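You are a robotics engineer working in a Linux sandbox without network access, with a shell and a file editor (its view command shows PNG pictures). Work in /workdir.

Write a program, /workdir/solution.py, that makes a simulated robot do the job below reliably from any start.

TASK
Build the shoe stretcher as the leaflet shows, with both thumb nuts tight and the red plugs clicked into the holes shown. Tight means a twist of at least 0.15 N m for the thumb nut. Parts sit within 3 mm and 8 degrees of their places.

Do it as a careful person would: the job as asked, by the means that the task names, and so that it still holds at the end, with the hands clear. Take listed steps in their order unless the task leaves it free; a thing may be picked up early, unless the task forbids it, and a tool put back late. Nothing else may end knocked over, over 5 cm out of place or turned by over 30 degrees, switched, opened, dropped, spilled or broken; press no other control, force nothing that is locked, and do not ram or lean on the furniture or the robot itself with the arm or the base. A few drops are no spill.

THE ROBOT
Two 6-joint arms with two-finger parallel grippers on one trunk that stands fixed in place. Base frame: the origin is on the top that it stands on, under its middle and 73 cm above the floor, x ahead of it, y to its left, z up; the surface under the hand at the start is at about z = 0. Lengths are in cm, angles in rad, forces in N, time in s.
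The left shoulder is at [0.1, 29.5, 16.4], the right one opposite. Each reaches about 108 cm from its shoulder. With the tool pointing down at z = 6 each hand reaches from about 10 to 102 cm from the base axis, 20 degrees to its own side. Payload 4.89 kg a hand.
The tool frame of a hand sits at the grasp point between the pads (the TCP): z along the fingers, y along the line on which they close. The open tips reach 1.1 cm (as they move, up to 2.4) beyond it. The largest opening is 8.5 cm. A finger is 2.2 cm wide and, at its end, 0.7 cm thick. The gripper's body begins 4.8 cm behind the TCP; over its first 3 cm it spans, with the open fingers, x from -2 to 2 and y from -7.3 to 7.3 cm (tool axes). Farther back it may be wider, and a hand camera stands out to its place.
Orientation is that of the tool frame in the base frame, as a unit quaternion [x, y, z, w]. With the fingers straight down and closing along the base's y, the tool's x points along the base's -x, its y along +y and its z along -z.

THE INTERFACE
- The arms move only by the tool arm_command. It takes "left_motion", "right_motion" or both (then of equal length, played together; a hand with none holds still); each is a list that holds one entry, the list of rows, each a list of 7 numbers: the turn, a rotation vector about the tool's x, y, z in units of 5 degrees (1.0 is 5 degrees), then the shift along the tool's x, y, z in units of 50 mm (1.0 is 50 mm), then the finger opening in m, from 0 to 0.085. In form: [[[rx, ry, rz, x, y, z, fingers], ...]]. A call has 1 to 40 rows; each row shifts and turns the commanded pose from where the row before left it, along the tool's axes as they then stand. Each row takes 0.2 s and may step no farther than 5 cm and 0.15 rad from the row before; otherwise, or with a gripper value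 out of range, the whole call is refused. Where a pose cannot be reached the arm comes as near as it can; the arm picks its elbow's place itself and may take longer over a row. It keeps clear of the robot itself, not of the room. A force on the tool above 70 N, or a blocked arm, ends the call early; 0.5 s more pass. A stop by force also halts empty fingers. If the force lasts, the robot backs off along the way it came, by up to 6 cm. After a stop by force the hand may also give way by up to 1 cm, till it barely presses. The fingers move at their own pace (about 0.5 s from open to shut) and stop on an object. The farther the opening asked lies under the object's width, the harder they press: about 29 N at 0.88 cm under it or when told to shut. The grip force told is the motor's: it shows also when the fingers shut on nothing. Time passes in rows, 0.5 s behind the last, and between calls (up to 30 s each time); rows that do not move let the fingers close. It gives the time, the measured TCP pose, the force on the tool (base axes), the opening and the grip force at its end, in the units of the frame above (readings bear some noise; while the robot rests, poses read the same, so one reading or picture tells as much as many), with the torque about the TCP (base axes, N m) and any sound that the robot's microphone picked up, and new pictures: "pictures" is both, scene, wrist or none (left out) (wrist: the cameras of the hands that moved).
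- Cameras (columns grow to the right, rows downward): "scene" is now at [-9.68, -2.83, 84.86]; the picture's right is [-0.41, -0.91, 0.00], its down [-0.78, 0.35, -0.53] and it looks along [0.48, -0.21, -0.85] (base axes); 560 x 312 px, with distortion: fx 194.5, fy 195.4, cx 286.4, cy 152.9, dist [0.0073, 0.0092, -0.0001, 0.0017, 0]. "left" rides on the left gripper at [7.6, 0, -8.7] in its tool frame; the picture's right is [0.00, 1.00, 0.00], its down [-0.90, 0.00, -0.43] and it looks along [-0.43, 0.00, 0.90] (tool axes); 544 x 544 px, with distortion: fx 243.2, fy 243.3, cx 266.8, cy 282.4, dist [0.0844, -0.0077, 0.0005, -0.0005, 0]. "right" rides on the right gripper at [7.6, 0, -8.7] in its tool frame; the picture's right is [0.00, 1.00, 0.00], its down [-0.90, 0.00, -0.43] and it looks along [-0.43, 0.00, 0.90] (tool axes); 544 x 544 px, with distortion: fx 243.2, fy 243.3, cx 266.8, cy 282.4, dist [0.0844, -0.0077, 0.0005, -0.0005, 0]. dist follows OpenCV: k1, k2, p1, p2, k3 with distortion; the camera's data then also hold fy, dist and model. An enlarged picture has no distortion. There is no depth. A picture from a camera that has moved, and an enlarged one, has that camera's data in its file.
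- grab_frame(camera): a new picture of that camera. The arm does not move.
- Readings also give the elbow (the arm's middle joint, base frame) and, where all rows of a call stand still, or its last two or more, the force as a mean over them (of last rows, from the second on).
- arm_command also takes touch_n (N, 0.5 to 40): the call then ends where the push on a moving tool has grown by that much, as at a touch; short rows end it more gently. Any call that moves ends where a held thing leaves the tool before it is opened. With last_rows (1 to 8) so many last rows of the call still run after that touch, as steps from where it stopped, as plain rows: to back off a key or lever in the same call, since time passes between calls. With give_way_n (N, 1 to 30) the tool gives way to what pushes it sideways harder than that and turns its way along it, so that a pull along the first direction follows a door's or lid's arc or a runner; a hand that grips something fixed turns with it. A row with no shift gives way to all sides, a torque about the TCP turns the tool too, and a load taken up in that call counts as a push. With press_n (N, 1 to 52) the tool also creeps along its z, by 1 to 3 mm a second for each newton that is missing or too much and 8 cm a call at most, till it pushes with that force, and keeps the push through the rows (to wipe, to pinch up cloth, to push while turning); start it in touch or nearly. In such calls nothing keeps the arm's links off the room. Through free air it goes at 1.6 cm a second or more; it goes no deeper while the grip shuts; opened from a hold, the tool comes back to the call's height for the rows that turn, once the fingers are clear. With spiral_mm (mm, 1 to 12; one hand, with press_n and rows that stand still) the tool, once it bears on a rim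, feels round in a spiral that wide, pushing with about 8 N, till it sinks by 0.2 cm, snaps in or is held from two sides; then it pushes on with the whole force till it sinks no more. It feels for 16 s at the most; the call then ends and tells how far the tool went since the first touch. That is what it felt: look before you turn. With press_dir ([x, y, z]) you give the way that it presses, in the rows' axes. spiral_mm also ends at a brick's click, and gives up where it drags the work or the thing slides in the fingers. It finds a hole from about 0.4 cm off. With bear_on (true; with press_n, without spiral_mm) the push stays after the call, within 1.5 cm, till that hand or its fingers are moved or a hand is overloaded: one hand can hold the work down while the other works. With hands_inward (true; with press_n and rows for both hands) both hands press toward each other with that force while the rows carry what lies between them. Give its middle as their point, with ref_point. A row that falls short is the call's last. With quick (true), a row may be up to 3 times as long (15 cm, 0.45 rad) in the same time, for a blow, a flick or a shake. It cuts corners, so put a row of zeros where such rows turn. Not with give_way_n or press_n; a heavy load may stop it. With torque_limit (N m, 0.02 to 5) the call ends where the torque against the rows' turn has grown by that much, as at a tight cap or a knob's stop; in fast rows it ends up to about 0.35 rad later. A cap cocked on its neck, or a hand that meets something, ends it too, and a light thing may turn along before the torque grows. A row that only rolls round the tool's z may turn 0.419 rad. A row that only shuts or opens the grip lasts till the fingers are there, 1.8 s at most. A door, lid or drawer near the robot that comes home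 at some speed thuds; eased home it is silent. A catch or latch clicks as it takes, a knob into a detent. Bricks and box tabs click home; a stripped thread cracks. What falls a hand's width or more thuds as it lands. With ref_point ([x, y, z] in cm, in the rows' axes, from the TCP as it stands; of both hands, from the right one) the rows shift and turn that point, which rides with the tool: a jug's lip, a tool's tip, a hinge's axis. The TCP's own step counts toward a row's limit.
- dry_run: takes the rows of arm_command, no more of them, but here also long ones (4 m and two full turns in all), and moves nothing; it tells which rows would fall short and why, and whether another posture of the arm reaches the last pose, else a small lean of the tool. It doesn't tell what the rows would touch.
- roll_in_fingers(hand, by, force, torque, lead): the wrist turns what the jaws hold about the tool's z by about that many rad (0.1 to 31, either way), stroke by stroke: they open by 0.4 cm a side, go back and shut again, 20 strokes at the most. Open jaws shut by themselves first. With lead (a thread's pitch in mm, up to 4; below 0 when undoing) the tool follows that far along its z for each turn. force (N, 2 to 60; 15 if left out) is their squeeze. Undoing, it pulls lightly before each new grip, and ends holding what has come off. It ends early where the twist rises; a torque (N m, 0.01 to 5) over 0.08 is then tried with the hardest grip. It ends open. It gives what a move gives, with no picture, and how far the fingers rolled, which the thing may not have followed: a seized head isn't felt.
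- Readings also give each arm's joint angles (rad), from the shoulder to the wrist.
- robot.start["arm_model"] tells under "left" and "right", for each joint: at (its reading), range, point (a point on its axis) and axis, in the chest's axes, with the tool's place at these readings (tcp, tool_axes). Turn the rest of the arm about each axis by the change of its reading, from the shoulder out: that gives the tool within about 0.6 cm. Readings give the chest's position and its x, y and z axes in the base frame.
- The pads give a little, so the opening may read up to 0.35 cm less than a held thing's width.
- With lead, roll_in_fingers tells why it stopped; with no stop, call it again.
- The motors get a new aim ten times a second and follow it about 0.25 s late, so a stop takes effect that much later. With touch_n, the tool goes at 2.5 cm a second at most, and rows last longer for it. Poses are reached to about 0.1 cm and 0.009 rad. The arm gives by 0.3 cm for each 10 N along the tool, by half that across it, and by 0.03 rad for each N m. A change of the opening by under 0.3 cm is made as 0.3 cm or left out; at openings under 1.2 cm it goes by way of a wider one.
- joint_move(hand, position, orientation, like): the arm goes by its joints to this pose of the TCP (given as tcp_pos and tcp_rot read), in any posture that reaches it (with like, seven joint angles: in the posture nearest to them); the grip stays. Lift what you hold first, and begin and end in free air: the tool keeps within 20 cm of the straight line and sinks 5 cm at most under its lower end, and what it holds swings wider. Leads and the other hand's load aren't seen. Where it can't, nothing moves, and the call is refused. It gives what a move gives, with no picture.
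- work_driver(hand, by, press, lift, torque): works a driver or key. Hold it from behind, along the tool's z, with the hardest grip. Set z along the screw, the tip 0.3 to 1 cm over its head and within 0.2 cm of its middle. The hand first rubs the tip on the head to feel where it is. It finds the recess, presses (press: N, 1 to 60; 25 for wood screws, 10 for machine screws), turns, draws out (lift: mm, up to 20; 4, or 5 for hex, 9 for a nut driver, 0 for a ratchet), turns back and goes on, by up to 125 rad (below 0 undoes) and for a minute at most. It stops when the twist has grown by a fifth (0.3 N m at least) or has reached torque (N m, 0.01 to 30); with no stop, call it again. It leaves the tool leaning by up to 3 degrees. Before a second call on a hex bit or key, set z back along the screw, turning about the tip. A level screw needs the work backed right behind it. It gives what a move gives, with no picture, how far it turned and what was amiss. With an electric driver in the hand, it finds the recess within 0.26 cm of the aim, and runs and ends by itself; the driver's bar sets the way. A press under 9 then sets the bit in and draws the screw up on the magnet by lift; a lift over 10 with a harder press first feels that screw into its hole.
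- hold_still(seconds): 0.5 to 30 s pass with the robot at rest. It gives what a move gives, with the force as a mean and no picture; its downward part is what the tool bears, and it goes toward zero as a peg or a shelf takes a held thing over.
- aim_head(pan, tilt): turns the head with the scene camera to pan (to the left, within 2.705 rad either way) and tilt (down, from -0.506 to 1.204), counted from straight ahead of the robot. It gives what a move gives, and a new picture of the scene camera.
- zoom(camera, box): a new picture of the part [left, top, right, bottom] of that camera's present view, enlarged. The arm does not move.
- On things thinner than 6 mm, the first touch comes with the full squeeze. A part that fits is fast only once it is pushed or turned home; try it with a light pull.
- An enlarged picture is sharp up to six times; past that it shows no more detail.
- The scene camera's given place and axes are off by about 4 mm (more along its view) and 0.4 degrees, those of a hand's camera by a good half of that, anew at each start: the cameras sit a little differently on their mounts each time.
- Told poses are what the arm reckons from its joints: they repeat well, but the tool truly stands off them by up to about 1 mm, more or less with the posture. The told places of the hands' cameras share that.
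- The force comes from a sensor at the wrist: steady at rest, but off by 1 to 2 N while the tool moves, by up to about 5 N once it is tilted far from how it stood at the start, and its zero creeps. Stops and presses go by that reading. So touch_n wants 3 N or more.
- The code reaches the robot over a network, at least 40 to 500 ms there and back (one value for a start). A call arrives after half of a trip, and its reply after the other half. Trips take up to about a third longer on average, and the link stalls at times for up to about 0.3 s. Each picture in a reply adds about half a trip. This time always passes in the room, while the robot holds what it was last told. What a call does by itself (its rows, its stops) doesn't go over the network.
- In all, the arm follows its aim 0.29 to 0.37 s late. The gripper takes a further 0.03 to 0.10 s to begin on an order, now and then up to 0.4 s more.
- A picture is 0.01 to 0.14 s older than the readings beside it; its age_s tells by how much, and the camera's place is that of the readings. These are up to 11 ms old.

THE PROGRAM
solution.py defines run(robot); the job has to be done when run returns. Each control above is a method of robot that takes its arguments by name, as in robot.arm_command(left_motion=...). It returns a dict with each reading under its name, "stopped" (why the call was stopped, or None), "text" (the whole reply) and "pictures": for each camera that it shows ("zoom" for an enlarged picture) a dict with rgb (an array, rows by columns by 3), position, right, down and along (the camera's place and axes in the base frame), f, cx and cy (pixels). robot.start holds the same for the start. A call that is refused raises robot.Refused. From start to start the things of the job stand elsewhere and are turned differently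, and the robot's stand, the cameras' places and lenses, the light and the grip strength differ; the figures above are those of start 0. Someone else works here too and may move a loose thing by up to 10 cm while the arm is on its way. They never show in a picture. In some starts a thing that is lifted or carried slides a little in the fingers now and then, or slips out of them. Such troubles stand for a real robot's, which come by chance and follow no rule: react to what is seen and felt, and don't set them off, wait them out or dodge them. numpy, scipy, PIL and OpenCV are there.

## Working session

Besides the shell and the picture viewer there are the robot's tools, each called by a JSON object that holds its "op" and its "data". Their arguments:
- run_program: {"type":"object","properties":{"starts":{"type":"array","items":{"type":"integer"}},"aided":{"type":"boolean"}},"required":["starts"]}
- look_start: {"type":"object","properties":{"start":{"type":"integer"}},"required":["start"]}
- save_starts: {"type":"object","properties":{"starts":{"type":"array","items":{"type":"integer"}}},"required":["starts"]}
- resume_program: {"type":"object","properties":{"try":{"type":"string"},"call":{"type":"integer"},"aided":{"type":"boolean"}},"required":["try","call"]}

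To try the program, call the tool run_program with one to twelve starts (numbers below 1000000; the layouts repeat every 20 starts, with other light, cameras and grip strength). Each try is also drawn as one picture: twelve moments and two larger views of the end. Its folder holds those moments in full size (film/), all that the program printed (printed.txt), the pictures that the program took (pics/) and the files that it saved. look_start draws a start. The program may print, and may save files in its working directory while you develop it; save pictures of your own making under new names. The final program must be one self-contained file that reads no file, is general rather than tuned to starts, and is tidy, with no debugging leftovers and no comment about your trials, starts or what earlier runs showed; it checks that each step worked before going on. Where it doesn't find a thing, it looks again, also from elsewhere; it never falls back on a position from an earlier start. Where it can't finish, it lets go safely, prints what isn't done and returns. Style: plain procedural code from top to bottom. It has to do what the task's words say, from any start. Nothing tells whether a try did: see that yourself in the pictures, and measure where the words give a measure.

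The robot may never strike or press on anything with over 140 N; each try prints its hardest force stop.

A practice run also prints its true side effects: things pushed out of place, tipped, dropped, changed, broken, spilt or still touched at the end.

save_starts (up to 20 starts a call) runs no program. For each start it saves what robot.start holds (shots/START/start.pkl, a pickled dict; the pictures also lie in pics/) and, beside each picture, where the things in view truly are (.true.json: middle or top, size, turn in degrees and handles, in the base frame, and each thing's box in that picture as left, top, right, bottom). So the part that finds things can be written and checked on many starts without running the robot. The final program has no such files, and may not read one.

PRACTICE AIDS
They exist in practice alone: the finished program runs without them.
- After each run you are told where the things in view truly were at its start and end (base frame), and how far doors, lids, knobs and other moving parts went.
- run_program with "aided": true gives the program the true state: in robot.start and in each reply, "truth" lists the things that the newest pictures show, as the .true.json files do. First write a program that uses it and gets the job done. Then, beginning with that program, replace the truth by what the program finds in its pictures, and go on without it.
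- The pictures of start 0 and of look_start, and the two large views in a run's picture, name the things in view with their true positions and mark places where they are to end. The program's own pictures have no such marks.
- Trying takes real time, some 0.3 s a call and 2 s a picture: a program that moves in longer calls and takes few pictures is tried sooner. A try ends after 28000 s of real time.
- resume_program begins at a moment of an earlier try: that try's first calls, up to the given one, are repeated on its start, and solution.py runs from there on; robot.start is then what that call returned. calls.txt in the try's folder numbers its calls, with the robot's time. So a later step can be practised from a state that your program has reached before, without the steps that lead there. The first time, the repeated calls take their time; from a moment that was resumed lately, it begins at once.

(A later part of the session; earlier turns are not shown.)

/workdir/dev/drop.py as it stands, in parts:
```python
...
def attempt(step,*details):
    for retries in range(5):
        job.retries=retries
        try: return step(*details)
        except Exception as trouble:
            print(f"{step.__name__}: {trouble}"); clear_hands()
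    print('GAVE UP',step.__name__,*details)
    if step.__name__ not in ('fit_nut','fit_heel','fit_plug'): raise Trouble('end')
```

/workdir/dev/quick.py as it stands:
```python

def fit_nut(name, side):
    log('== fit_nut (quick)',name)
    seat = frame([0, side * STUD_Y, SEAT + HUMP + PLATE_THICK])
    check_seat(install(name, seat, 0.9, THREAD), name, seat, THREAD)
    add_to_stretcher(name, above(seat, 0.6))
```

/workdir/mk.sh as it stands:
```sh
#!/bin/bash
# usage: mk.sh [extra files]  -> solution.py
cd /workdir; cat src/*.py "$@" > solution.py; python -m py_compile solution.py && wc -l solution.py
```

View /workdir/tmp/a.png

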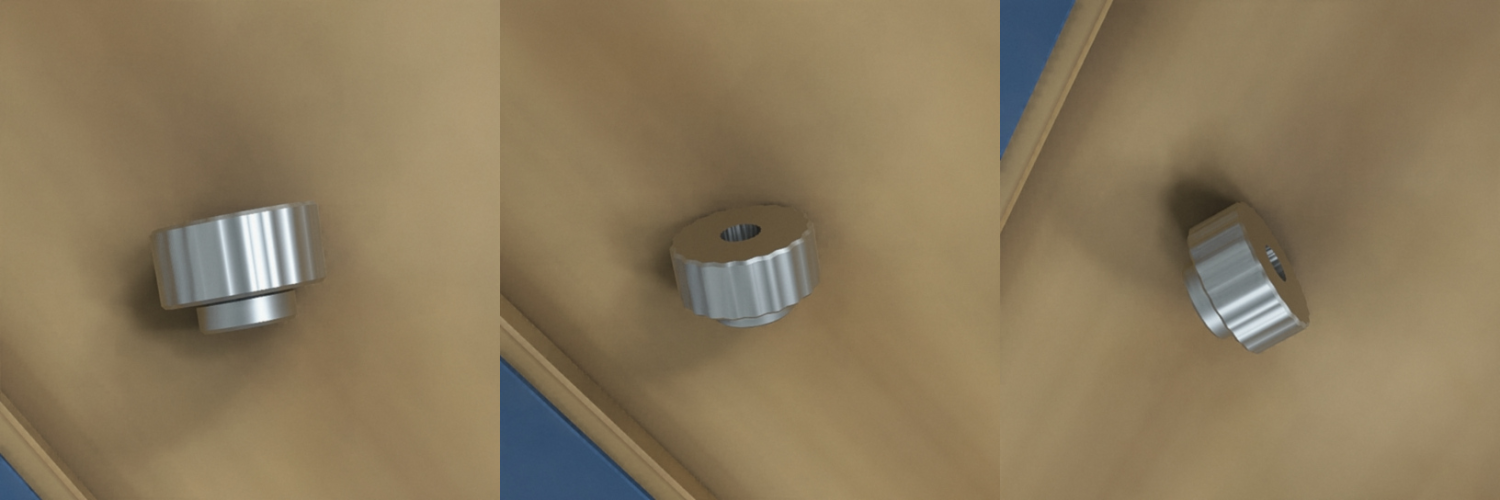

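```bash
cd /workdir && sed -i 's/for retries in range(5):/for retries in range(7):/' dev/drop.py && ./mk.sh && python dev/unused.py; awk 'length>120' solution.py; ./mk.sh dev/debug.py dev/quick.py dev/drop.py; cat dev/rep.py; df -h /workdir | tail -1
```

```text
1825 solution.py
unused top ['run']
box shadows {'z', 'x', 'y'}
half_model shadows {'y', 'z', 'x'}
heel_model shadows {'y', 'z', 'x'}
move UNDEFINED {'step'}
creep shadows {'x', 'y'}
lookout shadows {'x', 'y'}
plug_marks shadows {'y', 'x'}
odd_holds shadows {'y', 'z', 'x'}
free_places shadows {'y', 'x'}
is_seated shadows {'z', 'x', 'y'}
spindle_place shadows {'y', 'x'}
fit_plug shadows {'x', 'y'}
unused fields []
1963 solution.py
# compact report of a run: python dev/rep.py 014
import sys,glob,re
for d in sorted(glob.glob(f'/workdir/runs/{sys.argv[1]}_*'),key=lambda s:int(s.split('start')[1].split('_')[0])):
    try: L=open(d+'/log.txt').read().split('\n')
    except Exception: print(d,'no log'); continue
    out=[]
    for i,l in enumerate(L):
        if l.startswith('PRINT'): out.append(f'[{i+1}] '+l[6:110])
        if l.startswith('== find') or l.startswith('== lay_out'): out.append(f'[{i+1}] '+l[3:].split('[')[0].strip())
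        if l.startswith('Traceback'): out.append(f'[{i+1}] TRACEBACK '+[x for x in L[i:] if 'Error' in x or 'Refused' in x][-1][:150])
    n=sum(l.startswith('== sight_seat') for l in L); m=sum(l.startswith('== put_on') for l in L)
    t=[re.search(r' t(\d+) ',l)[1] for l in L if re.match(r'   #\d+ t\d+ ',l)]
    print(d.split('_',1)[1],f'puts {m}/{n} t{t[-1] if t else 0}',L[-2][:24],'|',' ; '.join(out))
/dev/vda        252G  9.2G   73G  12% /
```

{"op": "run_program", "data": {"starts": [612,613,614,615,616,617,618,619,602,610,611,625], "aided": true}}

```text
start 612: the program ran to its end; ended at 764 s after 432 calls; force stops 0; side effects: none; picture: runs/022_start612/film.png
truly, at the start (base frame, cm): stretcher spindle middle [27.3, -11.6, 4.0], turned 87.0 degrees; left wooden toe half middle [29.8, 25.9, 3.1], turned -86.0 degrees; right wooden toe half middle [29.5, -35.2, 3.1], turned -84.0 degrees; brass hinge plate middle [42.5, 7.0, 1.9], turned -90.0 degrees; wooden heel block middle [45.1, -2.3, 3.1], turned -73.0 degrees; thumb nut middle [35.5, -2.2, 1.7], turned -67.0 degrees; thumb nut middle [45.8, 30.0, 1.7], turned -165.0 degrees; red bunion plug middle [40.5, -24.4, 3.0], turned -90.0 degrees; red bunion plug middle [40.5, -29.0, 3.0], turned -90.0 degrees; red bunion plug middle [40.5, -33.6, 3.0], turned -90.0 degrees; stretcher leaflet middle [60.5, -3.0, 13.3], turned -90.0 degrees; drilled plug block middle [40.5, -29.0, 1.9], turned -90.0 degrees; blue work board middle [34.5, -3.0, 0.9], turned -90.0 degrees
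truly, at the end (base frame, cm): stretcher spindle middle [28.3, -2.4, 4.0], turned -89.0 degrees; left wooden toe half middle [31.0, -12.7, 3.5], turned -89.0 degrees; right wooden toe half middle [25.9, -12.8, 3.5], turned -90.0 degrees; brass hinge plate middle [34.1, -12.1, 2.9], turned -62.0 degrees; wooden heel block middle [45.1, -2.3, 3.1], turned -73.0 degrees; thumb nut middle [35.5, -2.2, 1.7], turned -67.0 degrees; thumb nut middle [45.8, 30.0, 1.7], turned -165.0 degrees; red bunion plug middle [40.5, -24.4, 3.0], turned -90.0 degrees; red bunion plug middle [40.5, -29.0, 3.0], turned -90.0 degrees; red bunion plug middle [40.5, -33.6, 3.0], turned -90.0 degrees
lay_spindle: the spindle is not in the fingers
fit_half: the right half is not in the fingers
fit_plate: the plate is not in the fingers
fit_plate: neither hand can take the plate
fit_plate: neither hand can take the plate
fit_plate: neither hand can take the plate
fit_plate: neither hand can take the plate
fit_plate: neither hand can take the plate
fit_plate: neither hand can take the plate
GAVE UP fit_plate
Stopped, as end. Not fitted: plate, nut 1, nut 2, heel, plug 1, plug 2, plug 3.

start 613: the program ran to its end; ended at 780 s after 448 calls; force stops 0; side effects: none; picture: runs/022_start613/film.png
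truly, at the start (base frame, cm): stretcher spindle middle [20.7, 2.1, 4.0], turned 138.0 degrees; left wooden toe half middle [28.6, 37.0, 3.1], turned -87.0 degrees; right wooden toe half middle [30.1, -22.5, 3.1], turned -76.0 degrees; brass hinge plate middle [41.1, 18.0, 1.9], turned -91.0 degrees; wooden heel block middle [43.3, 5.5, 3.1], turned 65.0 degrees; thumb nut middle [37.2, 23.3, 1.7], turned -77.0 degrees; thumb nut middle [45.2, 41.6, 1.7], turned -116.0 degrees; red bunion plug middle [38.6, -13.4, 3.0], turned -91.0 degrees; red bunion plug middle [38.6, -18.0, 3.0], turned -91.0 degrees; red bunion plug middle [38.5, -22.6, 3.0], turned -91.0 degrees; stretcher leaflet middle [60.1, 5.4, 13.3], turned -88.0 degrees; drilled plug block middle [38.6, -18.0, 1.9], turned -91.0 degrees; blue work board middle [32.9, 8.1, 0.9], turned -91.0 degrees
truly, at the end (base frame, cm): stretcher spindle middle [30.0, 5.6, 4.0], turned -89.0 degrees; left wooden toe half middle [32.7, -4.7, 3.5], turned -88.0 degrees; right wooden toe half middle [27.7, -4.7, 3.5], turned -89.0 degrees; brass hinge plate middle [30.1, 1.0, 5.8], turned -89.0 degrees; wooden heel block middle [29.8, 10.4, 3.5], turned -90.0 degrees; thumb nut middle [32.1, 1.1, 7.2], turned -106.0 degrees; thumb nut middle [27.9, 1.0, 7.2], turned 172.0 degrees; red bunion plug middle [31.9, -9.8, 4.2], turned -88.0 degrees; red bunion plug middle [28.1, -7.3, 4.2], turned -89.0 degrees; red bunion plug middle [32.8, -4.7, 4.2], turned 0.0 degrees
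fit_half: the right half has moved
The stretcher is built.

start 614: the program ran to its end; ended at 1035 s after 645 calls; force stops 1, the hardest at 70 N; side effects: none; picture: runs/022_start614/film.png
truly, at the start (base frame, cm): stretcher spindle middle [24.0, -10.5, 4.0], turned -90.0 degrees; left wooden toe half middle [24.8, 15.9, 3.1], turned -86.0 degrees; right wooden toe half middle [20.4, -37.8, 3.1], turned 73.0 degrees; brass hinge plate middle [37.5, -3.0, 1.9], turned -90.0 degrees; wooden heel block middle [35.8, -26.0, 3.1], turned 103.0 degrees; thumb nut middle [31.6, -15.9, 1.7], turned -44.0 degrees; thumb nut middle [37.7, 10.5, 1.7], turned 52.0 degrees; red bunion plug middle [35.5, -34.4, 3.0], turned -90.0 degrees; red bunion plug middle [35.5, -39.0, 3.0], turned -90.0 degrees; red bunion plug middle [35.5, -43.6, 3.0], turned -90.0 degrees; stretcher leaflet middle [55.8, -15.0, 13.3], turned -90.0 degrees; drilled plug block middle [35.5, -39.0, 1.9], turned -90.0 degrees; blue work board middle [29.5, -13.0, 0.9], turned -90.0 degrees
truly, at the end (base frame, cm): stretcher spindle middle [23.9, -10.6, 4.0], turned -89.0 degrees; left wooden toe half middle [26.7, -20.8, 3.5], turned -88.0 degrees; right wooden toe half middle [21.7, -20.9, 3.5], turned -89.0 degrees; brass hinge plate middle [24.1, -15.2, 5.8], turned -88.0 degrees; wooden heel block middle [23.9, -5.7, 3.5], turned -88.0 degrees; thumb nut middle [26.2, -15.1, 7.2], turned -1.0 degrees; thumb nut middle [22.0, -15.2, 7.2], turned 53.0 degrees; red bunion plug middle [25.9, -26.0, 4.2], turned -57.0 degrees; red bunion plug middle [22.1, -23.5, 4.2], turned -61.0 degrees; red bunion plug middle [26.8, -20.8, 4.2], turned 77.0 degrees
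fit_plate: the plate is not in the fingers
fit_plate: the plate is not in the fingers
fit_plate: the plate is not in the fingers
fit_nut: the nut 1 is not in the fingers
fit_nut: the nut 2 is not in the fingers
fit_plug: the plug 1 is not in the fingers
fit_plug: the plug 3 is not in the fingers
The stretcher is built.

start 615: the program ran to its end; ended at 1774 s after 1187 calls; force stops 1, the hardest at 70 N; side effects: none; picture: runs/022_start615/film.png
truly, at the start (base frame, cm): stretcher spindle middle [29.0, 9.5, 4.0], turned -90.0 degrees; left wooden toe half middle [29.8, 35.9, 3.1], turned -86.0 degrees; right wooden toe half middle [17.6, -12.9, 2.9], turned -149.0 degrees; brass hinge plate middle [42.5, 17.0, 1.9], turned -90.0 degrees; wooden heel block middle [43.5, 3.4, 3.1], turned -165.0 degrees; thumb nut middle [37.4, -7.4, 1.7], turned 180.0 degrees; thumb nut middle [22.0, 17.3, 1.7], turned 32.0 degrees; red bunion plug middle [40.5, -14.4, 3.0], turned -90.0 degrees; red bunion plug middle [40.5, -19.0, 3.0], turned -90.0 degrees; red bunion plug middle [40.5, -23.6, 3.0], turned -90.0 degrees; stretcher leaflet middle [61.3, 0.2, 13.3], turned -91.0 degrees; drilled plug block middle [40.5, -19.0, 1.9], turned -90.0 degrees; blue work board middle [34.5, 7.0, 0.9], turned -90.0 degrees
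truly, at the end (base frame, cm): stretcher spindle middle [31.4, 10.4, 4.0], turned -92.0 degrees; left wooden toe half middle [33.5, 0.0, 3.5], turned -92.0 degrees; right wooden toe half middle [28.6, 0.2, 3.5], turned -93.0 degrees; brass hinge plate middle [31.2, 5.8, 5.8], turned -92.0 degrees; wooden heel block middle [31.7, 15.3, 3.5], turned -93.0 degrees; thumb nut middle [29.2, 6.0, 7.2], turned -12.0 degrees; thumb nut middle [33.3, 5.8, 7.2], turned 31.0 degrees; red bunion plug middle [28.8, -2.5, 4.2], turned -62.0 degrees; red bunion plug middle [32.3, -5.1, 4.2], turned -60.0 degrees; red bunion plug middle [33.6, 0.0, 4.2], turned 163.0 degrees
fit_nut: the nut 2 is not in the fingers
fit_plug: the plug 1 is not in the fingers
The stretcher is built.

start 616: the program ran to its end; ended at 877 s after 409 calls; force stops 0; side effects: none; picture: runs/022_start616/film.png
truly, at the start (base frame, cm): stretcher spindle middle [23.8, -2.4, 4.0], turned 71.0 degrees; left wooden toe half middle [29.8, 25.9, 3.1], turned -86.0 degrees; right wooden toe half middle [28.4, -34.6, 3.1], turned -120.0 degrees; brass hinge plate middle [42.5, 7.0, 1.9], turned -90.0 degrees; wooden heel block middle [45.6, -0.7, 3.1], turned -53.0 degrees; thumb nut middle [36.1, 4.3, 1.7], turned 92.0 degrees; thumb nut middle [44.7, 26.0, 1.7], turned -89.0 degrees; red bunion plug middle [40.5, -24.4, 3.0], turned -90.0 degrees; red bunion plug middle [40.5, -29.0, 3.0], turned -90.0 degrees; red bunion plug middle [40.5, -33.6, 3.0], turned -90.0 degrees; stretcher leaflet middle [61.2, -3.5, 13.3], turned -89.0 degrees; drilled plug block middle [40.5, -29.0, 1.9], turned -90.0 degrees; blue work board middle [34.5, -3.0, 0.9], turned -90.0 degrees
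truly, at the end (base frame, cm): stretcher spindle middle [28.4, 0.5, 4.0], turned -89.0 degrees; left wooden toe half middle [31.1, -9.8, 3.5], turned -89.0 degrees; right wooden toe half middle [26.1, -9.8, 3.5], turned -91.0 degrees; brass hinge plate middle [42.4, 4.2, 1.2], turned 90.0 degrees; wooden heel block middle [45.6, -0.7, 3.1], turned -53.0 degrees; thumb nut middle [36.1, 4.3, 1.7], turned 92.0 degrees; thumb nut middle [44.7, 26.0, 1.7], turned -89.0 degrees; red bunion plug middle [40.5, -24.4, 3.0], turned -90.0 degrees; red bunion plug middle [40.5, -29.0, 3.0], turned -90.0 degrees; red bunion plug middle [40.5, -33.6, 3.0], turned -90.0 degrees
fit_half: the right half is not in the fingers
fit_plate: the plate is not in the fingers
fit_plate: neither hand can take the plate
fit_plate: neither hand can take the plate
fit_plate: neither hand can take the plate
fit_plate: neither hand can take the plate
fit_plate: neither hand can take the plate
fit_plate: neither hand can take the plate
GAVE UP fit_plate
Stopped, as end. Not fitted: plate, nut 1, nut 2, heel, plug 1, plug 2, plug 3.

start 617: the program ran to its end; ended at 1142 s after 700 calls; force stops 0; side effects: none; picture: runs/022_start617/film.png
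truly, at the start (base frame, cm): stretcher spindle middle [22.6, -14.9, 4.0], turned 94.0 degrees; left wooden toe half middle [29.8, 35.9, 3.1], turned -86.0 degrees; right wooden toe half middle [31.8, -14.0, 3.1], turned 80.0 degrees; brass hinge plate middle [42.5, 17.0, 1.9], turned -90.0 degrees; wooden heel block middle [43.6, -1.2, 3.1], turned -31.0 degrees; thumb nut middle [34.9, -1.3, 1.7], turned 180.0 degrees; thumb nut middle [18.2, 23.2, 1.0], turned 129.0 degrees; red bunion plug middle [40.5, -14.4, 3.0], turned -90.0 degrees; red bunion plug middle [40.5, -19.0, 3.0], turned -90.0 degrees; red bunion plug middle [40.5, -23.6, 3.0], turned -90.0 degrees; stretcher leaflet middle [60.7, 2.9, 13.3], turned -90.0 degrees; blue work board middle [34.5, 7.0, 0.9], turned -90.0 degrees; drilled plug block middle [40.5, -19.0, 1.9], turned -90.0 degrees
truly, at the end (base frame, cm): stretcher spindle middle [31.4, 16.5, 4.0], turned -107.0 degrees; left wooden toe half middle [30.8, 6.0, 3.5], turned -107.0 degrees; right wooden toe half middle [26.1, 7.5, 3.5], turned -108.0 degrees; brass hinge plate middle [30.1, 12.2, 5.8], turned -106.0 degrees; wooden heel block middle [32.8, 21.2, 3.5], turned -107.0 degrees; thumb nut middle [32.1, 11.6, 7.2], turned -128.0 degrees; thumb nut middle [28.1, 12.8, 7.2], turned -14.0 degrees; red bunion plug middle [25.6, 4.9, 4.2], turned -77.0 degrees; red bunion plug middle [30.9, 6.0, 4.2], turned 25.0 degrees; red bunion plug middle [28.4, 1.4, 4.2], turned -47.0 degrees
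lay_spindle: the spindle is not in the fingers
fit_nut: the nut 1 is not in the fingers
fit_plug: the plug 1 is not in the fingers
The stretcher is built.

start 618: the program ran to its end; ended at 2021 s after 1179 calls; force stops 0; side effects: none; picture: runs/022_start618/film.png
truly, at the start (base frame, cm): stretcher spindle middle [22.7, 8.2, 4.0], turned 179.0 degrees; left wooden toe half middle [29.6, 36.0, 3.1], turned -87.0 degrees; right wooden toe half middle [26.5, -13.4, 3.1], turned 159.0 degrees; brass hinge plate middle [41.9, 16.8, 1.9], turned -91.0 degrees; wooden heel block middle [41.5, 10.0, 3.1], turned 90.0 degrees; thumb nut middle [33.7, 18.8, 1.7], turned -112.0 degrees; thumb nut middle [22.5, 24.0, 1.7], turned 170.0 degrees; red bunion plug middle [39.2, -14.5, 3.0], turned -91.0 degrees; red bunion plug middle [39.1, -19.1, 3.0], turned -91.0 degrees; red bunion plug middle [39.0, -23.7, 3.0], turned -91.0 degrees; drilled plug block middle [39.1, -19.1, 1.9], turned -91.0 degrees; stretcher leaflet middle [60.5, 7.0, 13.3], turned -90.0 degrees
truly, at the end (base frame, cm): stretcher spindle middle [28.2, 6.7, 4.0], turned -55.0 degrees; left wooden toe half middle [36.1, -0.3, 3.5], turned -55.0 degrees; right wooden toe half middle [32.2, -3.2, 3.5], turned -56.0 degrees; brass hinge plate middle [30.8, 3.0, 5.8], turned -54.0 degrees; wooden heel block middle [25.4, 10.7, 3.5], turned -55.0 degrees; thumb nut middle [32.5, 4.3, 7.2], turned -108.0 degrees; thumb nut middle [29.1, 1.8, 7.2], turned -34.0 degrees; red bunion plug middle [36.2, -0.2, 4.2], turned 3.0 degrees; red bunion plug middle [38.3, -5.0, 4.2], turned -57.0 degrees; red bunion plug middle [33.9, -5.1, 4.2], turned -57.0 degrees
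fit_half: the right half is not in the fingers
fit_half: the right half is not in the fingers
fit_nut: the nut 2 is not in the fingers
fit_nut: the nut 2 is not in the fingers
fit_nut: the nut 2 is not in the fingers
fit_heel: the heel is not in the fingers
fit_heel: the heel has moved
The stretcher is built.

start 619: the program ran to its end; ended at 1358 s after 765 calls; force stops 0; side effects: none; picture: runs/022_start619/film.png
truly, at the start (base frame, cm): stretcher spindle middle [23.6, 4.4, 4.0], turned 117.0 degrees; left wooden toe half middle [29.8, 30.9, 3.1], turned -86.0 degrees; right wooden toe half middle [21.9, -22.7, 3.1], turned -22.0 degrees; brass hinge plate middle [42.5, 12.0, 1.9], turned -90.0 degrees; wooden heel block middle [45.2, -7.3, 3.1], turned -15.0 degrees; thumb nut middle [40.1, -0.2, 1.7], turned 56.0 degrees; thumb nut middle [42.9, 32.5, 1.7], turned 92.0 degrees; red bunion plug middle [40.5, -19.4, 3.0], turned -90.0 degrees; red bunion plug middle [40.5, -24.0, 3.0], turned -90.0 degrees; red bunion plug middle [40.5, -28.6, 3.0], turned -90.0 degrees; stretcher leaflet middle [60.5, 2.0, 13.3], turned -90.0 degrees; drilled plug block middle [40.5, -24.0, 1.9], turned -90.0 degrees; blue work board middle [34.5, 2.0, 0.9], turned -90.0 degrees
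truly, at the end (base frame, cm): stretcher spindle middle [30.8, 0.0, 4.0], turned -92.0 degrees; left wooden toe half middle [32.8, -10.3, 3.5], turned -92.0 degrees; right wooden toe half middle [27.8, -10.2, 3.5], turned -93.0 degrees; brass hinge plate middle [30.6, -4.5, 5.8], turned -92.0 degrees; wooden heel block middle [31.0, 4.9, 3.5], turned -93.0 degrees; thumb nut middle [28.5, -4.4, 7.2], turned 52.0 degrees; thumb nut middle [32.7, -4.5, 7.2], turned -130.0 degrees; red bunion plug middle [32.9, -10.3, 4.2], turned -6.0 degrees; red bunion plug middle [31.7, -15.4, 4.2], turned -61.0 degrees; red bunion plug middle [28.0, -12.8, 4.2], turned -137.0 degrees
lay_spindle: the spindle is not in the fingers
fit_nut: the nut 1 is not in the fingers
fit_plug: the plug 2 is not in the fingers
The stretcher is built.

start 602: the program ran to its end; ended at 1766 s after 1139 calls; force stops 0; side effects: none; picture: runs/022_start602/film.png
truly, at the start (base frame, cm): stretcher spindle middle [18.3, -11.7, 4.0], turned 135.0 degrees; left wooden toe half middle [24.8, 15.9, 3.1], turned -86.0 degrees; right wooden toe half middle [22.2, -35.1, 3.1], turned -141.0 degrees; brass hinge plate middle [37.5, -3.0, 1.9], turned -90.0 degrees; wooden heel block middle [35.3, -20.1, 3.1], turned -5.0 degrees; thumb nut middle [34.2, 2.1, 1.7], turned -69.0 degrees; thumb nut middle [15.0, 14.4, 1.7], turned -25.0 degrees; red bunion plug middle [35.5, -34.4, 3.0], turned -90.0 degrees; red bunion plug middle [35.5, -39.0, 3.0], turned -90.0 degrees; red bunion plug middle [35.5, -43.6, 3.0], turned -90.0 degrees; stretcher leaflet middle [55.8, -14.7, 13.3], turned -90.0 degrees; blue work board middle [29.5, -13.0, 0.9], turned -90.0 degrees
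truly, at the end (base frame, cm): stretcher spindle middle [25.7, -7.2, 4.0], turned -92.0 degrees; left wooden toe half middle [27.8, -17.6, 3.5], turned -91.0 degrees; right wooden toe half middle [22.9, -17.4, 3.5], turned -92.0 degrees; brass hinge plate middle [25.5, -11.7, 5.8], turned -92.0 degrees; wooden heel block middle [25.9, -2.4, 3.5], turned -93.0 degrees; thumb nut middle [23.4, -11.6, 7.2], turned -68.0 degrees; thumb nut middle [27.6, -11.8, 7.2], turned -44.0 degrees; red bunion plug middle [26.7, -22.6, 4.2], turned -63.0 degrees; red bunion plug middle [23.1, -20.0, 4.2], turned -32.0 degrees; red bunion plug middle [27.9, -17.6, 4.2], turned 32.0 degrees
lay_spindle: the spindle is not in the fingers
fit_plate: the plate is not in the fingers
fit_plate: neither hand can take the plate
fit_plate: neither hand can take the plate
fit_plate: neither hand can take the plate
fit_plate: the plate is not in the fingers
fit_plate: the plate is not in the fingers
fit_heel: the heel is not in the fingers
fit_heel: the heel is not in the fingers
fit_heel: the heel is not in the fingers
fit_heel: the heel is not in the fingers
The stretcher is built.

start 610: the program ran to its end; ended at 1527 s after 1095 calls; force stops 0; side effects: none; picture: runs/022_start610/film.png
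truly, at the start (base frame, cm): stretcher spindle middle [26.6, -0.6, 4.0], turned 25.0 degrees; left wooden toe half middle [29.8, 35.9, 3.1], turned -86.0 degrees; right wooden toe half middle [29.3, -23.7, 3.1], turned -114.0 degrees; brass hinge plate middle [42.5, 17.0, 1.9], turned -90.0 degrees; wooden heel block middle [45.5, -1.0, 3.1], turned -123.0 degrees; thumb nut middle [30.8, 14.8, 1.7], turned 123.0 degrees; thumb nut middle [22.8, 23.9, 1.7], turned -34.0 degrees; stretcher leaflet middle [61.7, 5.2, 13.3], turned -90.0 degrees; blue work board middle [34.5, 7.0, 0.9], turned -90.0 degrees; drilled plug block middle [40.5, -19.0, 1.9], turned -90.0 degrees
truly, at the end (base frame, cm): stretcher spindle middle [25.8, 2.8, 4.0], turned -82.0 degrees; left wooden toe half middle [29.8, -7.0, 3.5], turned -81.0 degrees; right wooden toe half middle [24.8, -7.7, 3.5], turned -83.0 degrees; brass hinge plate middle [26.4, -1.7, 5.8], turned -81.0 degrees; wooden heel block middle [25.1, 7.7, 3.5], turned -81.0 degrees; thumb nut middle [28.6, -1.3, 7.2], turned 106.0 degrees; thumb nut middle [24.4, -1.9, 7.2], turned -89.0 degrees; red bunion plug middle [29.9, -6.9, 4.2], turned -80.0 degrees; red bunion plug middle [25.5, -10.2, 4.2], turned -110.0 degrees; red bunion plug middle [29.7, -12.2, 4.2], turned -51.0 degrees
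fit_half: the right half is not in the fingers
fit_plate: the plate is not in the fingers
fit_nut: the nut 2 is not in the fingers
fit_nut: the nut 2 is not in the fingers
fit_plug: the plug 1 is not in the fingers
fit_plug: the plug 2 is not in the fingers
The stretcher is built.

start 611: the program ran to its end; ended at 2325 s after 1111 calls; force stops 0; side effects: none; picture: runs/022_start611/film.png
truly, at the start (base frame, cm): stretcher spindle middle [28.6, 1.5, 4.0], turned -90.0 degrees; left wooden toe half middle [29.2, 27.9, 3.1], turned -86.0 degrees; right wooden toe half middle [26.8, -28.6, 3.1], turned -60.0 degrees; brass hinge plate middle [42.0, 9.1, 1.9], turned -90.0 degrees; wooden heel block middle [39.9, -2.3, 3.1], turned -33.0 degrees; thumb nut middle [35.5, 12.6, 1.7], turned -3.0 degrees; thumb nut middle [19.4, 28.2, 1.7], turned -118.0 degrees; red bunion plug middle [40.3, -22.3, 3.0], turned -90.0 degrees; red bunion plug middle [40.3, -26.9, 3.0], turned -90.0 degrees; red bunion plug middle [40.3, -31.5, 3.0], turned -90.0 degrees; stretcher leaflet middle [60.5, -3.0, 13.3], turned -90.0 degrees; drilled plug block middle [40.3, -26.9, 1.9], turned -90.0 degrees; blue work board middle [34.1, -1.0, 0.9], turned -90.0 degrees
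truly, at the end (base frame, cm): stretcher spindle middle [27.4, 1.1, 4.0], turned -73.0 degrees; left wooden toe half middle [32.8, -8.0, 3.5], turned -73.0 degrees; right wooden toe half middle [28.2, -9.5, 3.5], turned -72.0 degrees; brass hinge plate middle [28.8, -3.2, 5.8], turned -73.0 degrees; wooden heel block middle [26.0, 5.7, 3.5], turned -73.0 degrees; thumb nut middle [30.8, -2.6, 7.2], turned -35.0 degrees; thumb nut middle [26.8, -3.9, 7.2], turned -23.0 degrees; red bunion plug middle [32.9, -8.0, 4.2], turned -146.0 degrees; red bunion plug middle [33.4, -13.2, 4.2], turned -69.0 degrees; red bunion plug middle [29.3, -11.9, 4.2], turned -71.0 degrees
fit_nut: the nut 2 is not in the fingers
fit_nut: the nut 2 is not in the fingers
fit_heel: the heel is not in the fingers
fit_plug: the plug 1 is not in the fingers
The stretcher is built.

start 625: the program ran to its end; ended at 1106 s after 627 calls; force stops 0; side effects: none; picture: runs/022_start625/film.png
truly, at the start (base frame, cm): stretcher spindle middle [26.7, -5.1, 4.0], turned -93.0 degrees; left wooden toe half middle [28.9, 21.2, 3.1], turned -89.0 degrees; right wooden toe half middle [26.1, -28.5, 3.1], turned -81.0 degrees; brass hinge plate middle [40.6, 1.7, 1.9], turned -93.0 degrees; wooden heel block middle [41.6, -16.7, 3.1], turned -63.0 degrees; thumb nut middle [36.6, -6.0, 1.7], turned 90.0 degrees; thumb nut middle [34.0, 24.1, 1.7], turned 85.0 degrees; red bunion plug middle [37.0, -29.5, 3.0], turned -93.0 degrees; red bunion plug middle [36.8, -34.1, 3.0], turned -93.0 degrees; red bunion plug middle [36.5, -38.7, 3.0], turned -93.0 degrees; stretcher leaflet middle [61.4, -6.9, 13.3], turned -91.0 degrees; drilled plug block middle [36.8, -34.1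, 1.9], turned -93.0 degrees; blue work board middle [32.1, -7.9, 0.9], turned -93.0 degrees
truly, at the end (base frame, cm): stretcher spindle middle [24.1, 0.6, 4.0], turned -78.0 degrees; left wooden toe half middle [28.6, -9.0, 3.5], turned -78.0 degrees; right wooden toe half middle [23.7, -10.1, 3.5], turned -79.0 degrees; brass hinge plate middle [25.0, -3.8, 5.8], turned -78.0 degrees; wooden heel block middle [23.1, 5.3, 3.5], turned -78.0 degrees; thumb nut middle [22.9, -4.3, 7.2], turned 105.0 degrees; thumb nut middle [27.0, -3.4, 7.2], turned 46.0 degrees; red bunion plug middle [28.8, -14.1, 4.2], turned -52.0 degrees; red bunion plug middle [24.6, -12.5, 4.2], turned -153.0 degrees; red bunion plug middle [28.8, -8.9, 4.2], turned 38.0 degrees
fit_half: the right half is not in the fingers
fit_nut: the nut 1 has moved
fit_heel: the heel is not in the fingers
fit_plug: the plug 2 is not in the fingers
The stretcher is built.
```

```bash
cd /workdir; python dev/rep.py 022 | cut -c1-700; for s in 612 616 602; do echo "--- $s"; grep -n "plate" runs/022_start$s/log.txt | grep "best\|jdg\|PRINT\|lay_out" | cut -c1-230 | sed -n 3,16p; done
```

```text
start602 puts 11/12 t1766 END [2443s] 1139 calls 3 | [132] lay_spindle: the spindle is not in the fingers ; [136] find spindle ; [307] FORCED DROP plate ; [309] fit_plate: the plate is not in the fingers ; [313] find plate ; [339] lay_out plate False ; [345] fit_plate: neither hand can take the plate ; [348] find plate ; [374] lay_out plate False ; [380] fit_plate: neither hand can take the plate ; [383] find plate ; [409] lay_out plate False ; [415] fit_plate: neither hand can take the plate ; [418] find plate ; [444] lay_out plate False ; [498] fit_plate: the plate is not in the fingers ; [501] find plate ;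 [533] fit_plate: the plate is not in the fingers ; [536] find plate ; [652] FORCED 
start610 puts 14/15 t1527 END [2018s] 1095 calls 3 | [208] FORCED DROP right half ; [210] fit_half: the right half is not in the fingers ; [213] find right half ; [304] FORCED DROP plate ; [307] fit_plate: the plate is not in the fingers ; [310] find plate ; [420] FORCED DROP nut 2 ; [422] fit_nut: the nut 2 is not in the fingers ; [425] find nut 2 ; [452] lay_out nut 2 False ; [502] find nut 2 ; [526] lay_out nut 2 True ; [635] fit_nut: the nut 2 is not in the fingers ; [639] find nut 2 ; [668] lay_out nut 2 False ; [718] find nut 2 ; [741] lay_out nut 2 True ; [859] find nut 2 ; [895] lay_out nut 2 True ; [954] find nut 2 ; [1106] FORCED DROP plug 1 ; [1109] fit_plug: the plug 1 is not in 
start611 puts 13/13 t2324 END [3380s] 1111 calls 3 | [268] FORCED MISS nut 1 ; [287] find spindle ; [342] FORCED DROP nut 2 ; [344] fit_nut: the nut 2 is not in the fingers ; [347] find nut 2 ; [386] fit_nut: the nut 2 is not in the fingers ; [389] find nut 2 ; [417] lay_out nut 2 False ; [467] find nut 2 ; [490] lay_out nut 2 True ; [555] find nut 2 ; [588] lay_out nut 2 True ; [719] find nut 2 ; [753] lay_out nut 2 True ; [809] find nut 2 ; [902] FORCED DROP heel ; [905] fit_heel: the heel is not in the fingers ; [908] find heel ; [1123] FORCED DROP plug 1 ; [1126] fit_plug: the plug 1 is not in the fingers ; [1129] find plug 1 ; [1164] lay_out plug 1 False ; [1238] find plug 1 ; [1276] la
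start612 puts 4/4 t764 END [1034s] 432 calls 10 | [129] FORCED DROP spindle ; [131] lay_spindle: the spindle is not in the fingers ; [136] find spindle ; [239] FORCED DROP right half ; [242] fit_half: the right half is not in the fingers ; [245] find right half ; [326] FORCED DROP plate ; [328] fit_plate: the plate is not in the fingers ; [331] find plate ; [360] lay_out plate False ; [366] fit_plate: neither hand can take the plate ; [369] find plate ; [395] lay_out plate False ; [401] fit_plate: neither hand can take the plate ; [404] find plate ; [430] lay_out plate False ; [437] fit_plate: neither hand can take the plate ; [440] find plate ; [466] lay_out plate False ; [472] fit_plate: n
start613 puts 9/10 t780 END [1153s] 448 calls 77 | [200] fit_half: the right half has moved ; [204] find right half ; [462] FORCED MISS plug 1 ; [545] FORCED MISS plug 3 ; [560] The stretcher is built.
start614 puts 14/14 t1035 END [1347s] 645 calls 15 | [298] FORCED DROP plate ; [301] fit_plate: the plate is not in the fingers ; [304] find plate ; [339] lay_out plate False ; [387] fit_plate: the plate is not in the fingers ; [392] find plate ; [433] fit_plate: the plate is not in the fingers ; [438] find plate ; [540] FORCED DROP nut 1 ; [543] fit_nut: the nut 1 is not in the fingers ; [546] find nut 1 ; [649] FORCED DROP nut 2 ; [652] fit_nut: the nut 2 is not in the fingers ; [655] find nut 2 ; [807] FORCED DROP plug 1 ; [810] fit_plug: the plug 1 is not in the fingers ; [813] find plug 1 ; [981] FORCED DROP plug 3 ; [984] fit_plug: the plug 3 is not in the fingers ; [987] find plug 3 ;
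start615 puts 11/12 t1774 END [2412s] 1187 calls 4 | [108] find right half ; [515] FORCED DROP nut 2 ; [518] fit_nut: the nut 2 is not in the fingers ; [523] find nut 2 ; [912] lay_out nut 2 False ; [976] find nut 2 ; [1011] lay_out nut 2 True ; [1089] find nut 2 ; [1266] FORCED DROP plug 1 ; [1269] fit_plug: the plug 1 is not in the fingers ; [1272] find plug 1 ; [1313] lay_out plug 1 False ; [1380] find plug 1 ; [1413] lay_out plug 1 True ; [1492] find plug 1 ; [1620] FORCED MISS plug 2 ; [1694] FORCED MISS plug 3 ; [1720] The stretcher is built.
start616 puts 2/2 t876 END [1011s] 409 calls 89 | [201] fit_half: the right half is not in the fingers ; [204] find right half ; [284] fit_plate: the plate is not in the fingers ; [288] find plate ; [316] lay_out plate False ; [322] fit_plate: neither hand can take the plate ; [325] find plate ; [353] lay_out plate False ; [359] fit_plate: neither hand can take the plate ; [362] find plate ; [390] lay_out plate False ; [396] fit_plate: neither hand can take the plate ; [399] find plate ; [427] lay_out plate False ; [433] fit_plate: neither hand can take the plate ; [436] find plate ; [464] lay_out plate False ; [470] fit_plate: neither hand can take the plate ; [473] find plate ; [501] lay_o
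start617 puts 11/11 t1142 END [1598s] 700 calls 20 | [108] find nut 2 ; [143] FORCED DROP spindle ; [145] lay_spindle: the spindle is not in the fingers ; [149] find spindle ; [312] FORCED MISS plate ; [344] FORCED DROP nut 1 ; [347] fit_nut: the nut 1 is not in the fingers ; [350] find nut 1 ; [418] lay_out nut 2 False ; [480] find nut 2 ; [519] FORCED MISS nut 2 ; [592] FORCED DROP plug 1 ; [594] fit_plug: the plug 1 is not in the fingers ; [597] find plug 1 ; [624] lay_out plug 1 False ; [681] find plug 1 ; [805] FORCED MISS plug 3 ; [823] The stretcher is built.
start618 puts 12/13 t2021 END [2753s] 1179 calls 3 | [219] FORCED DROP right half ; [221] fit_half: the right half is not in the fingers ; [224] find right half ; [252] lay_out right half False ; [302] find right half ; [325] lay_out right half True ; [382] find right half ; [405] lay_out right half True ; [468] find right half ; [494] fit_half: the right half is not in the fingers ; [497] find right half ; [589] FORCED MISS plate ; [630] FORCED MISS nut 1 ; [645] find spindle ; [677] fit_nut: the nut 2 is not in the fingers ; [681] find nut 2 ; [718] FORCED DROP nut 2 ; [720] fit_nut: the nut 2 is not in the fingers ; [724] find nut 2 ; [755] lay_out nut 2 False ; [805] find nut 2 ; [828] l
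start619 puts 11/11 t1358 END [1853s] 765 calls 23 | [130] FORCED DROP spindle ; [132] lay_spindle: the spindle is not in the fingers ; [136] find spindle ; [292] FORCED MISS plate ; [327] FORCED DROP nut 1 ; [329] fit_nut: the nut 1 is not in the fingers ; [333] find nut 1 ; [360] lay_out nut 1 False ; [410] find nut 1 ; [433] lay_out nut 1 True ; [553] find nut 1 ; [587] lay_out nut 1 True ; [646] find nut 1 ; [872] FORCED MISS plug 1 ; [934] FORCED DROP plug 2 ; [937] fit_plug: the plug 2 is not in the fingers ; [942] find plug 2 ; [1098] The stretcher is built.
start625 puts 12/12 t1106 END [1533s] 627 calls 14 | [206] FORCED DROP right half ; [208] fit_half: the right half is not in the fingers ; [211] find right half ; [297] FORCED MISS plate ; [320] fit_nut: the nut 1 has moved ; [324] find nut 1 ; [433] FORCED DROP heel ; [436] fit_heel: the heel is not in the fingers ; [439] find heel ; [553] FORCED DROP plug 2 ; [555] fit_plug: the plug 2 is not in the fingers ; [558] find plug 2 ; [584] lay_out plug 2 False ; [646] find plug 2 ; [759] The stretcher is built.
--- 612
312:  jdg067 v[71] plate q 0.84 [42.46  7.04  1.68] yaw -90.0 lean [0.2 0.1] | moved [-0.01  0.01 -0.01] [ 0.1 -0.  -0.1] | true-fit [ 0.04 -0.04  0.07] yaw -90.0 tilt 0
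326:PRINT FORCED DROP plate
328:PRINT fit_plate: the plate is not in the fingers
338:  best073 v[74, 76] plate q 0.63 [ 33.78 -12.13   2.77] yaw 118.5 lean [-3.1 33.9] | moved [0. 0. 0.] [-0. -0. -0.] | true-fit [0.23 0.02 0.  ] yaw -62.0 tilt 35
343:  best074 v[78, 79, 80] plate q 0.34 [ 34.09 -11.98   3.12] yaw 118.4 lean [ 5.7 27.6] | moved [0. 0. 0.] [ 0. -0.  0.] | true-fit [-0.06 -0.1  -0.35] yaw -62.0 tilt 35
345:  best075 v[78, 79, 80] plate q 0.84 [ 33.89 -12.07   2.85] yaw 117.4 lean [-1.5 35.4] | moved [ 0. -0. -0.] [-0. -0.  0.] | true-fit [ 0.13 -0.04 -0.07] yaw -62.0 tilt 35
352:  jdg077 v[82] plate q 0.88 [ 33.88 -12.06   2.78] yaw 117.5 lean [-1.3 35.2] | moved [ 0.01 -0.   -0.  ] [-0.3 -0.1  0.1] | true-fit [ 0.13 -0.05 -0.  ] yaw -62.0 tilt 35
358:  jdg078 v[83] plate q 0.91 [ 33.96 -12.04   2.77] yaw 117.6 lean [-1.2 35.2] | moved [-0.02 -0.06  0.04] [-0.  -0.   0.1] | true-fit [ 0.05 -0.06  0.01] yaw -62.0 tilt 35
360:== lay_out plate False [714s]
366:PRINT fit_plate: neither hand can take the plate
375:  best081 v[84, 86] plate q 0.68 [ 33.8  -12.11   2.8 ] yaw 118.2 lean [-2.3 34.1] | moved [-0. -0.  0.] [-0. -0.  0.] | true-fit [ 0.22  0.01 -0.03] yaw -62.0 tilt 35
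380:  best082 v[88, 89, 90] plate q 0.69 [ 33.88 -12.08   2.85] yaw 117.5 lean [-1.6 35.3] | moved [-0. -0. -0.] [-0. -0.  0.] | true-fit [ 0.13 -0.02 -0.07] yaw -62.0 tilt 35
387:  jdg084 v[92] plate q 0.87 [ 33.89 -12.05   2.78] yaw 117.5 lean [-1.4 35.2] | moved [ 0.02 -0.02  0.01] [-0.2 -0.1  0.1] | true-fit [ 0.13 -0.05 -0.  ] yaw -62.0 tilt 35
393:  jdg085 v[93] plate q 0.91 [ 33.96 -12.05   2.77] yaw 117.6 lean [-1.3 35.2] | moved [-0.03 -0.05  0.04] [-0.1  0.   0.1] | true-fit [ 0.05 -0.06  0.  ] yaw -62.0 tilt 35
--- 616
278:  jdg059 v[61] plate q 0.85 [42.53  7.07  1.68] yaw -90.0 lean [ 0.5 -0.1] | moved [-0.01 -0.01  0.02] [-0.1 -0.  -0.1] | true-fit [-0.03 -0.07  0.07] yaw -90.0 tilt 0
284:PRINT fit_plate: the plate is not in the fingers
294:  best062 v[62, 64] plate q 0.72 [42.41  4.2   0.99] yaw 90.4 lean [-1.   0.8] | moved [0. 0. 0.] [0. 0. 0.] | true-fit [-0.01 -0.    0.06] yaw 90.0 tilt 180
299:  best063 v[66, 67, 68] plate q 0.79 [42.42  4.21  1.08] yaw 90.4 lean [-1.5  0.3] | moved [ 0.  0. -0.] [-0. -0.  0.] | true-fit [-0.02 -0.01 -0.03] yaw 90.0 tilt 180
308:  jdg065 v[70] plate q 0.93 [42.4  4.2  1. ] yaw 90.3 lean [ 0. -0.] | moved [-0.01  0.02 -0.  ] [-0.  -0.  -0.1] | true-fit [-0.   -0.    0.05] yaw 90.0 tilt 180
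314:  jdg066 v[71] plate q 0.89 [42.31  4.2   1.  ] yaw 90.3 lean [0. 0.] | moved [-0.    0.09  0.  ] [ 0. -0.  0.] | true-fit [ 0.09 -0.    0.05] yaw 90.0 tilt 180
316:== lay_out plate False [654s]
322:PRINT fit_plate: neither hand can take the plate
331:  best069 v[72, 74] plate q 0.73 [42.4   4.18  0.97] yaw 90.5 lean [-1.   0.7] | moved [0. 0. 0.] [-0. -0.  0.] | true-fit [-0.    0.01  0.08] yaw 90.0 tilt 180
336:  best070 v[76, 77, 78] plate q 0.77 [42.43  4.21  1.02] yaw 90.4 lean [-0.9 -0. ] | moved [0. 0. 0.] [ 0. -0.  0.] | true-fit [-0.03 -0.01  0.03] yaw 90.0 tilt 180
345:  jdg072 v[80] plate q 0.93 [42.44  4.19  1.  ] yaw 90.3 lean [ 0. -0.] | moved [-0.02 -0.   -0.  ] [-0.  -0.  -0.1] | true-fit [-0.04  0.01  0.05] yaw 90.0 tilt 180
351:  jdg073 v[81] plate q 0.91 [42.33  4.2   1.  ] yaw 90.3 lean [ 0. -0.] | moved [0.01 0.11 0.  ] [-0. -0. -0.] | true-fit [0.07 0.   0.05] yaw 90.0 tilt 180
353:== lay_out plate False [717s]
359:PRINT fit_plate: neither hand can take the plate
--- 602
293:  jdg063 v[63] plate q 0.85 [37.46 -3.01  1.73] yaw -90.0 lean [-2.7  0.4] | moved [ 0.02  0.   -0.  ] [-0.   0.3  0.1] | true-fit [0.04 0.   0.02] yaw -90.0 tilt 0
307:PRINT FORCED DROP plate
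309:PRINT fit_plate: the plate is not in the fingers
319:  best069 v[66, 68] plate q 0.72 [ 26.04 -18.38   4.05] yaw 85.6 lean [3.4 0.4] | moved [0. 0. 0.] [ 0. -0. -0.] | true-fit [0.06 0.09 0.  ] yaw -94.0 tilt 0
324:  best070 v[70, 71, 72] plate q 0.72 [ 26.1  -18.33   3.99] yaw 85.8 lean [-1.3 -0.1] | moved [ 0. -0.  0.] [ 0.  0. -0.] | true-fit [0.   0.03 0.06] yaw -94.0 tilt 0
331:  jdg072 v[74] plate q 0.89 [ 26.11 -18.34   3.99] yaw 85.8 lean [-0.  -0.1] | moved [-0.01 -0.01  0.  ] [-0.1  0.  -0. ] | true-fit [-0.01  0.03  0.06] yaw -94.0 tilt 0
337:  jdg073 v[75] plate q 0.88 [ 26.18 -18.23   3.99] yaw 85.9 lean [ 0.  -0.1] | moved [ 0.11 -0.06  0.  ] [-0.1 -0.   0.1] | true-fit [-0.08 -0.07  0.06] yaw -94.0 tilt 0
339:== lay_out plate False [655s]
345:PRINT fit_plate: neither hand can take the plate
354:  best076 v[76, 78] plate q 0.77 [ 26.05 -18.39   4.09] yaw 85.6 lean [-6.1  0.4] | moved [ 0.  0. -0.] [-0. -0. -0.] | true-fit [ 0.04  0.07 -0.04] yaw -94.0 tilt 0
359:  best077 v[80, 81, 82] plate q 0.75 [ 26.1  -18.32   3.98] yaw 85.7 lean [-1.1 -0.2] | moved [ 0. -0.  0.] [-0.  0.  0.] | true-fit [-0.    0.02  0.07] yaw -94.0 tilt 0
366:  jdg079 v[84] plate q 0.88 [ 26.09 -18.35   3.98] yaw 85.8 lean [-0.  -0.1] | moved [-0.03  0.    0.  ] [-0.1 -0.   0. ] | true-fit [0.01 0.05 0.07] yaw -94.0 tilt 0
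372:  jdg080 v[85] plate q 0.88 [ 26.17 -18.26   3.98] yaw 85.9 lean [ 0.  -0.1] | moved [ 0.1  -0.07  0.  ] [-0.1 -0.   0.1] | true-fit [-0.07 -0.04  0.07] yaw -94.0 tilt 0
374:== lay_out plate False [722s]
```

```bash
cd /workdir && for s in 614 615; do echo "--- $s"; grep -n -i "70 N\|above 70\|force on the tool was\|overload\|exceed\|too high\|limit" runs/022_start$s/log.txt | cut -c1-300 | head -5; grep -n -i "force" runs/022_start$s/calls.txt | head -5; done
```

```text
--- 614
127:   #89 t152 L 6  [24.84 16.7   4.63] y-86.0 F[0.2, 0.1, 0.7] T[0.02, 0.0, 0.0] w3.89 g38.8 stopped in row 1 (left hand): the force on the tool passed its limit at 70 N (the readings are from after the stop)
128:      > stops so far: 1, the hardest at 70 N
130:      > stops so far: 1, the hardest at 70 N
136:      > stops so far: 1, the hardest at 70 N
141:      > stops so far: 1, the hardest at 70 N
--- 615
303:   #252 t385 R 1  [ 18.2  -12.45   4.51] y31.3 F[-1.88, -1.39, 2.94] T[-0.01, -0.02, -0.02] w3.89 g36.3 stopped in row 1 (right hand): the force on the tool passed its limit at 70 N (the readings are from after the stop)
304:      > stops so far: 1, the hardest at 70 N
306:      > stops so far: 1, the hardest at 70 N
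308:      > stops so far: 1, the hardest at 70 N
314:      > stops so far: 1, the hardest at 70 N
```

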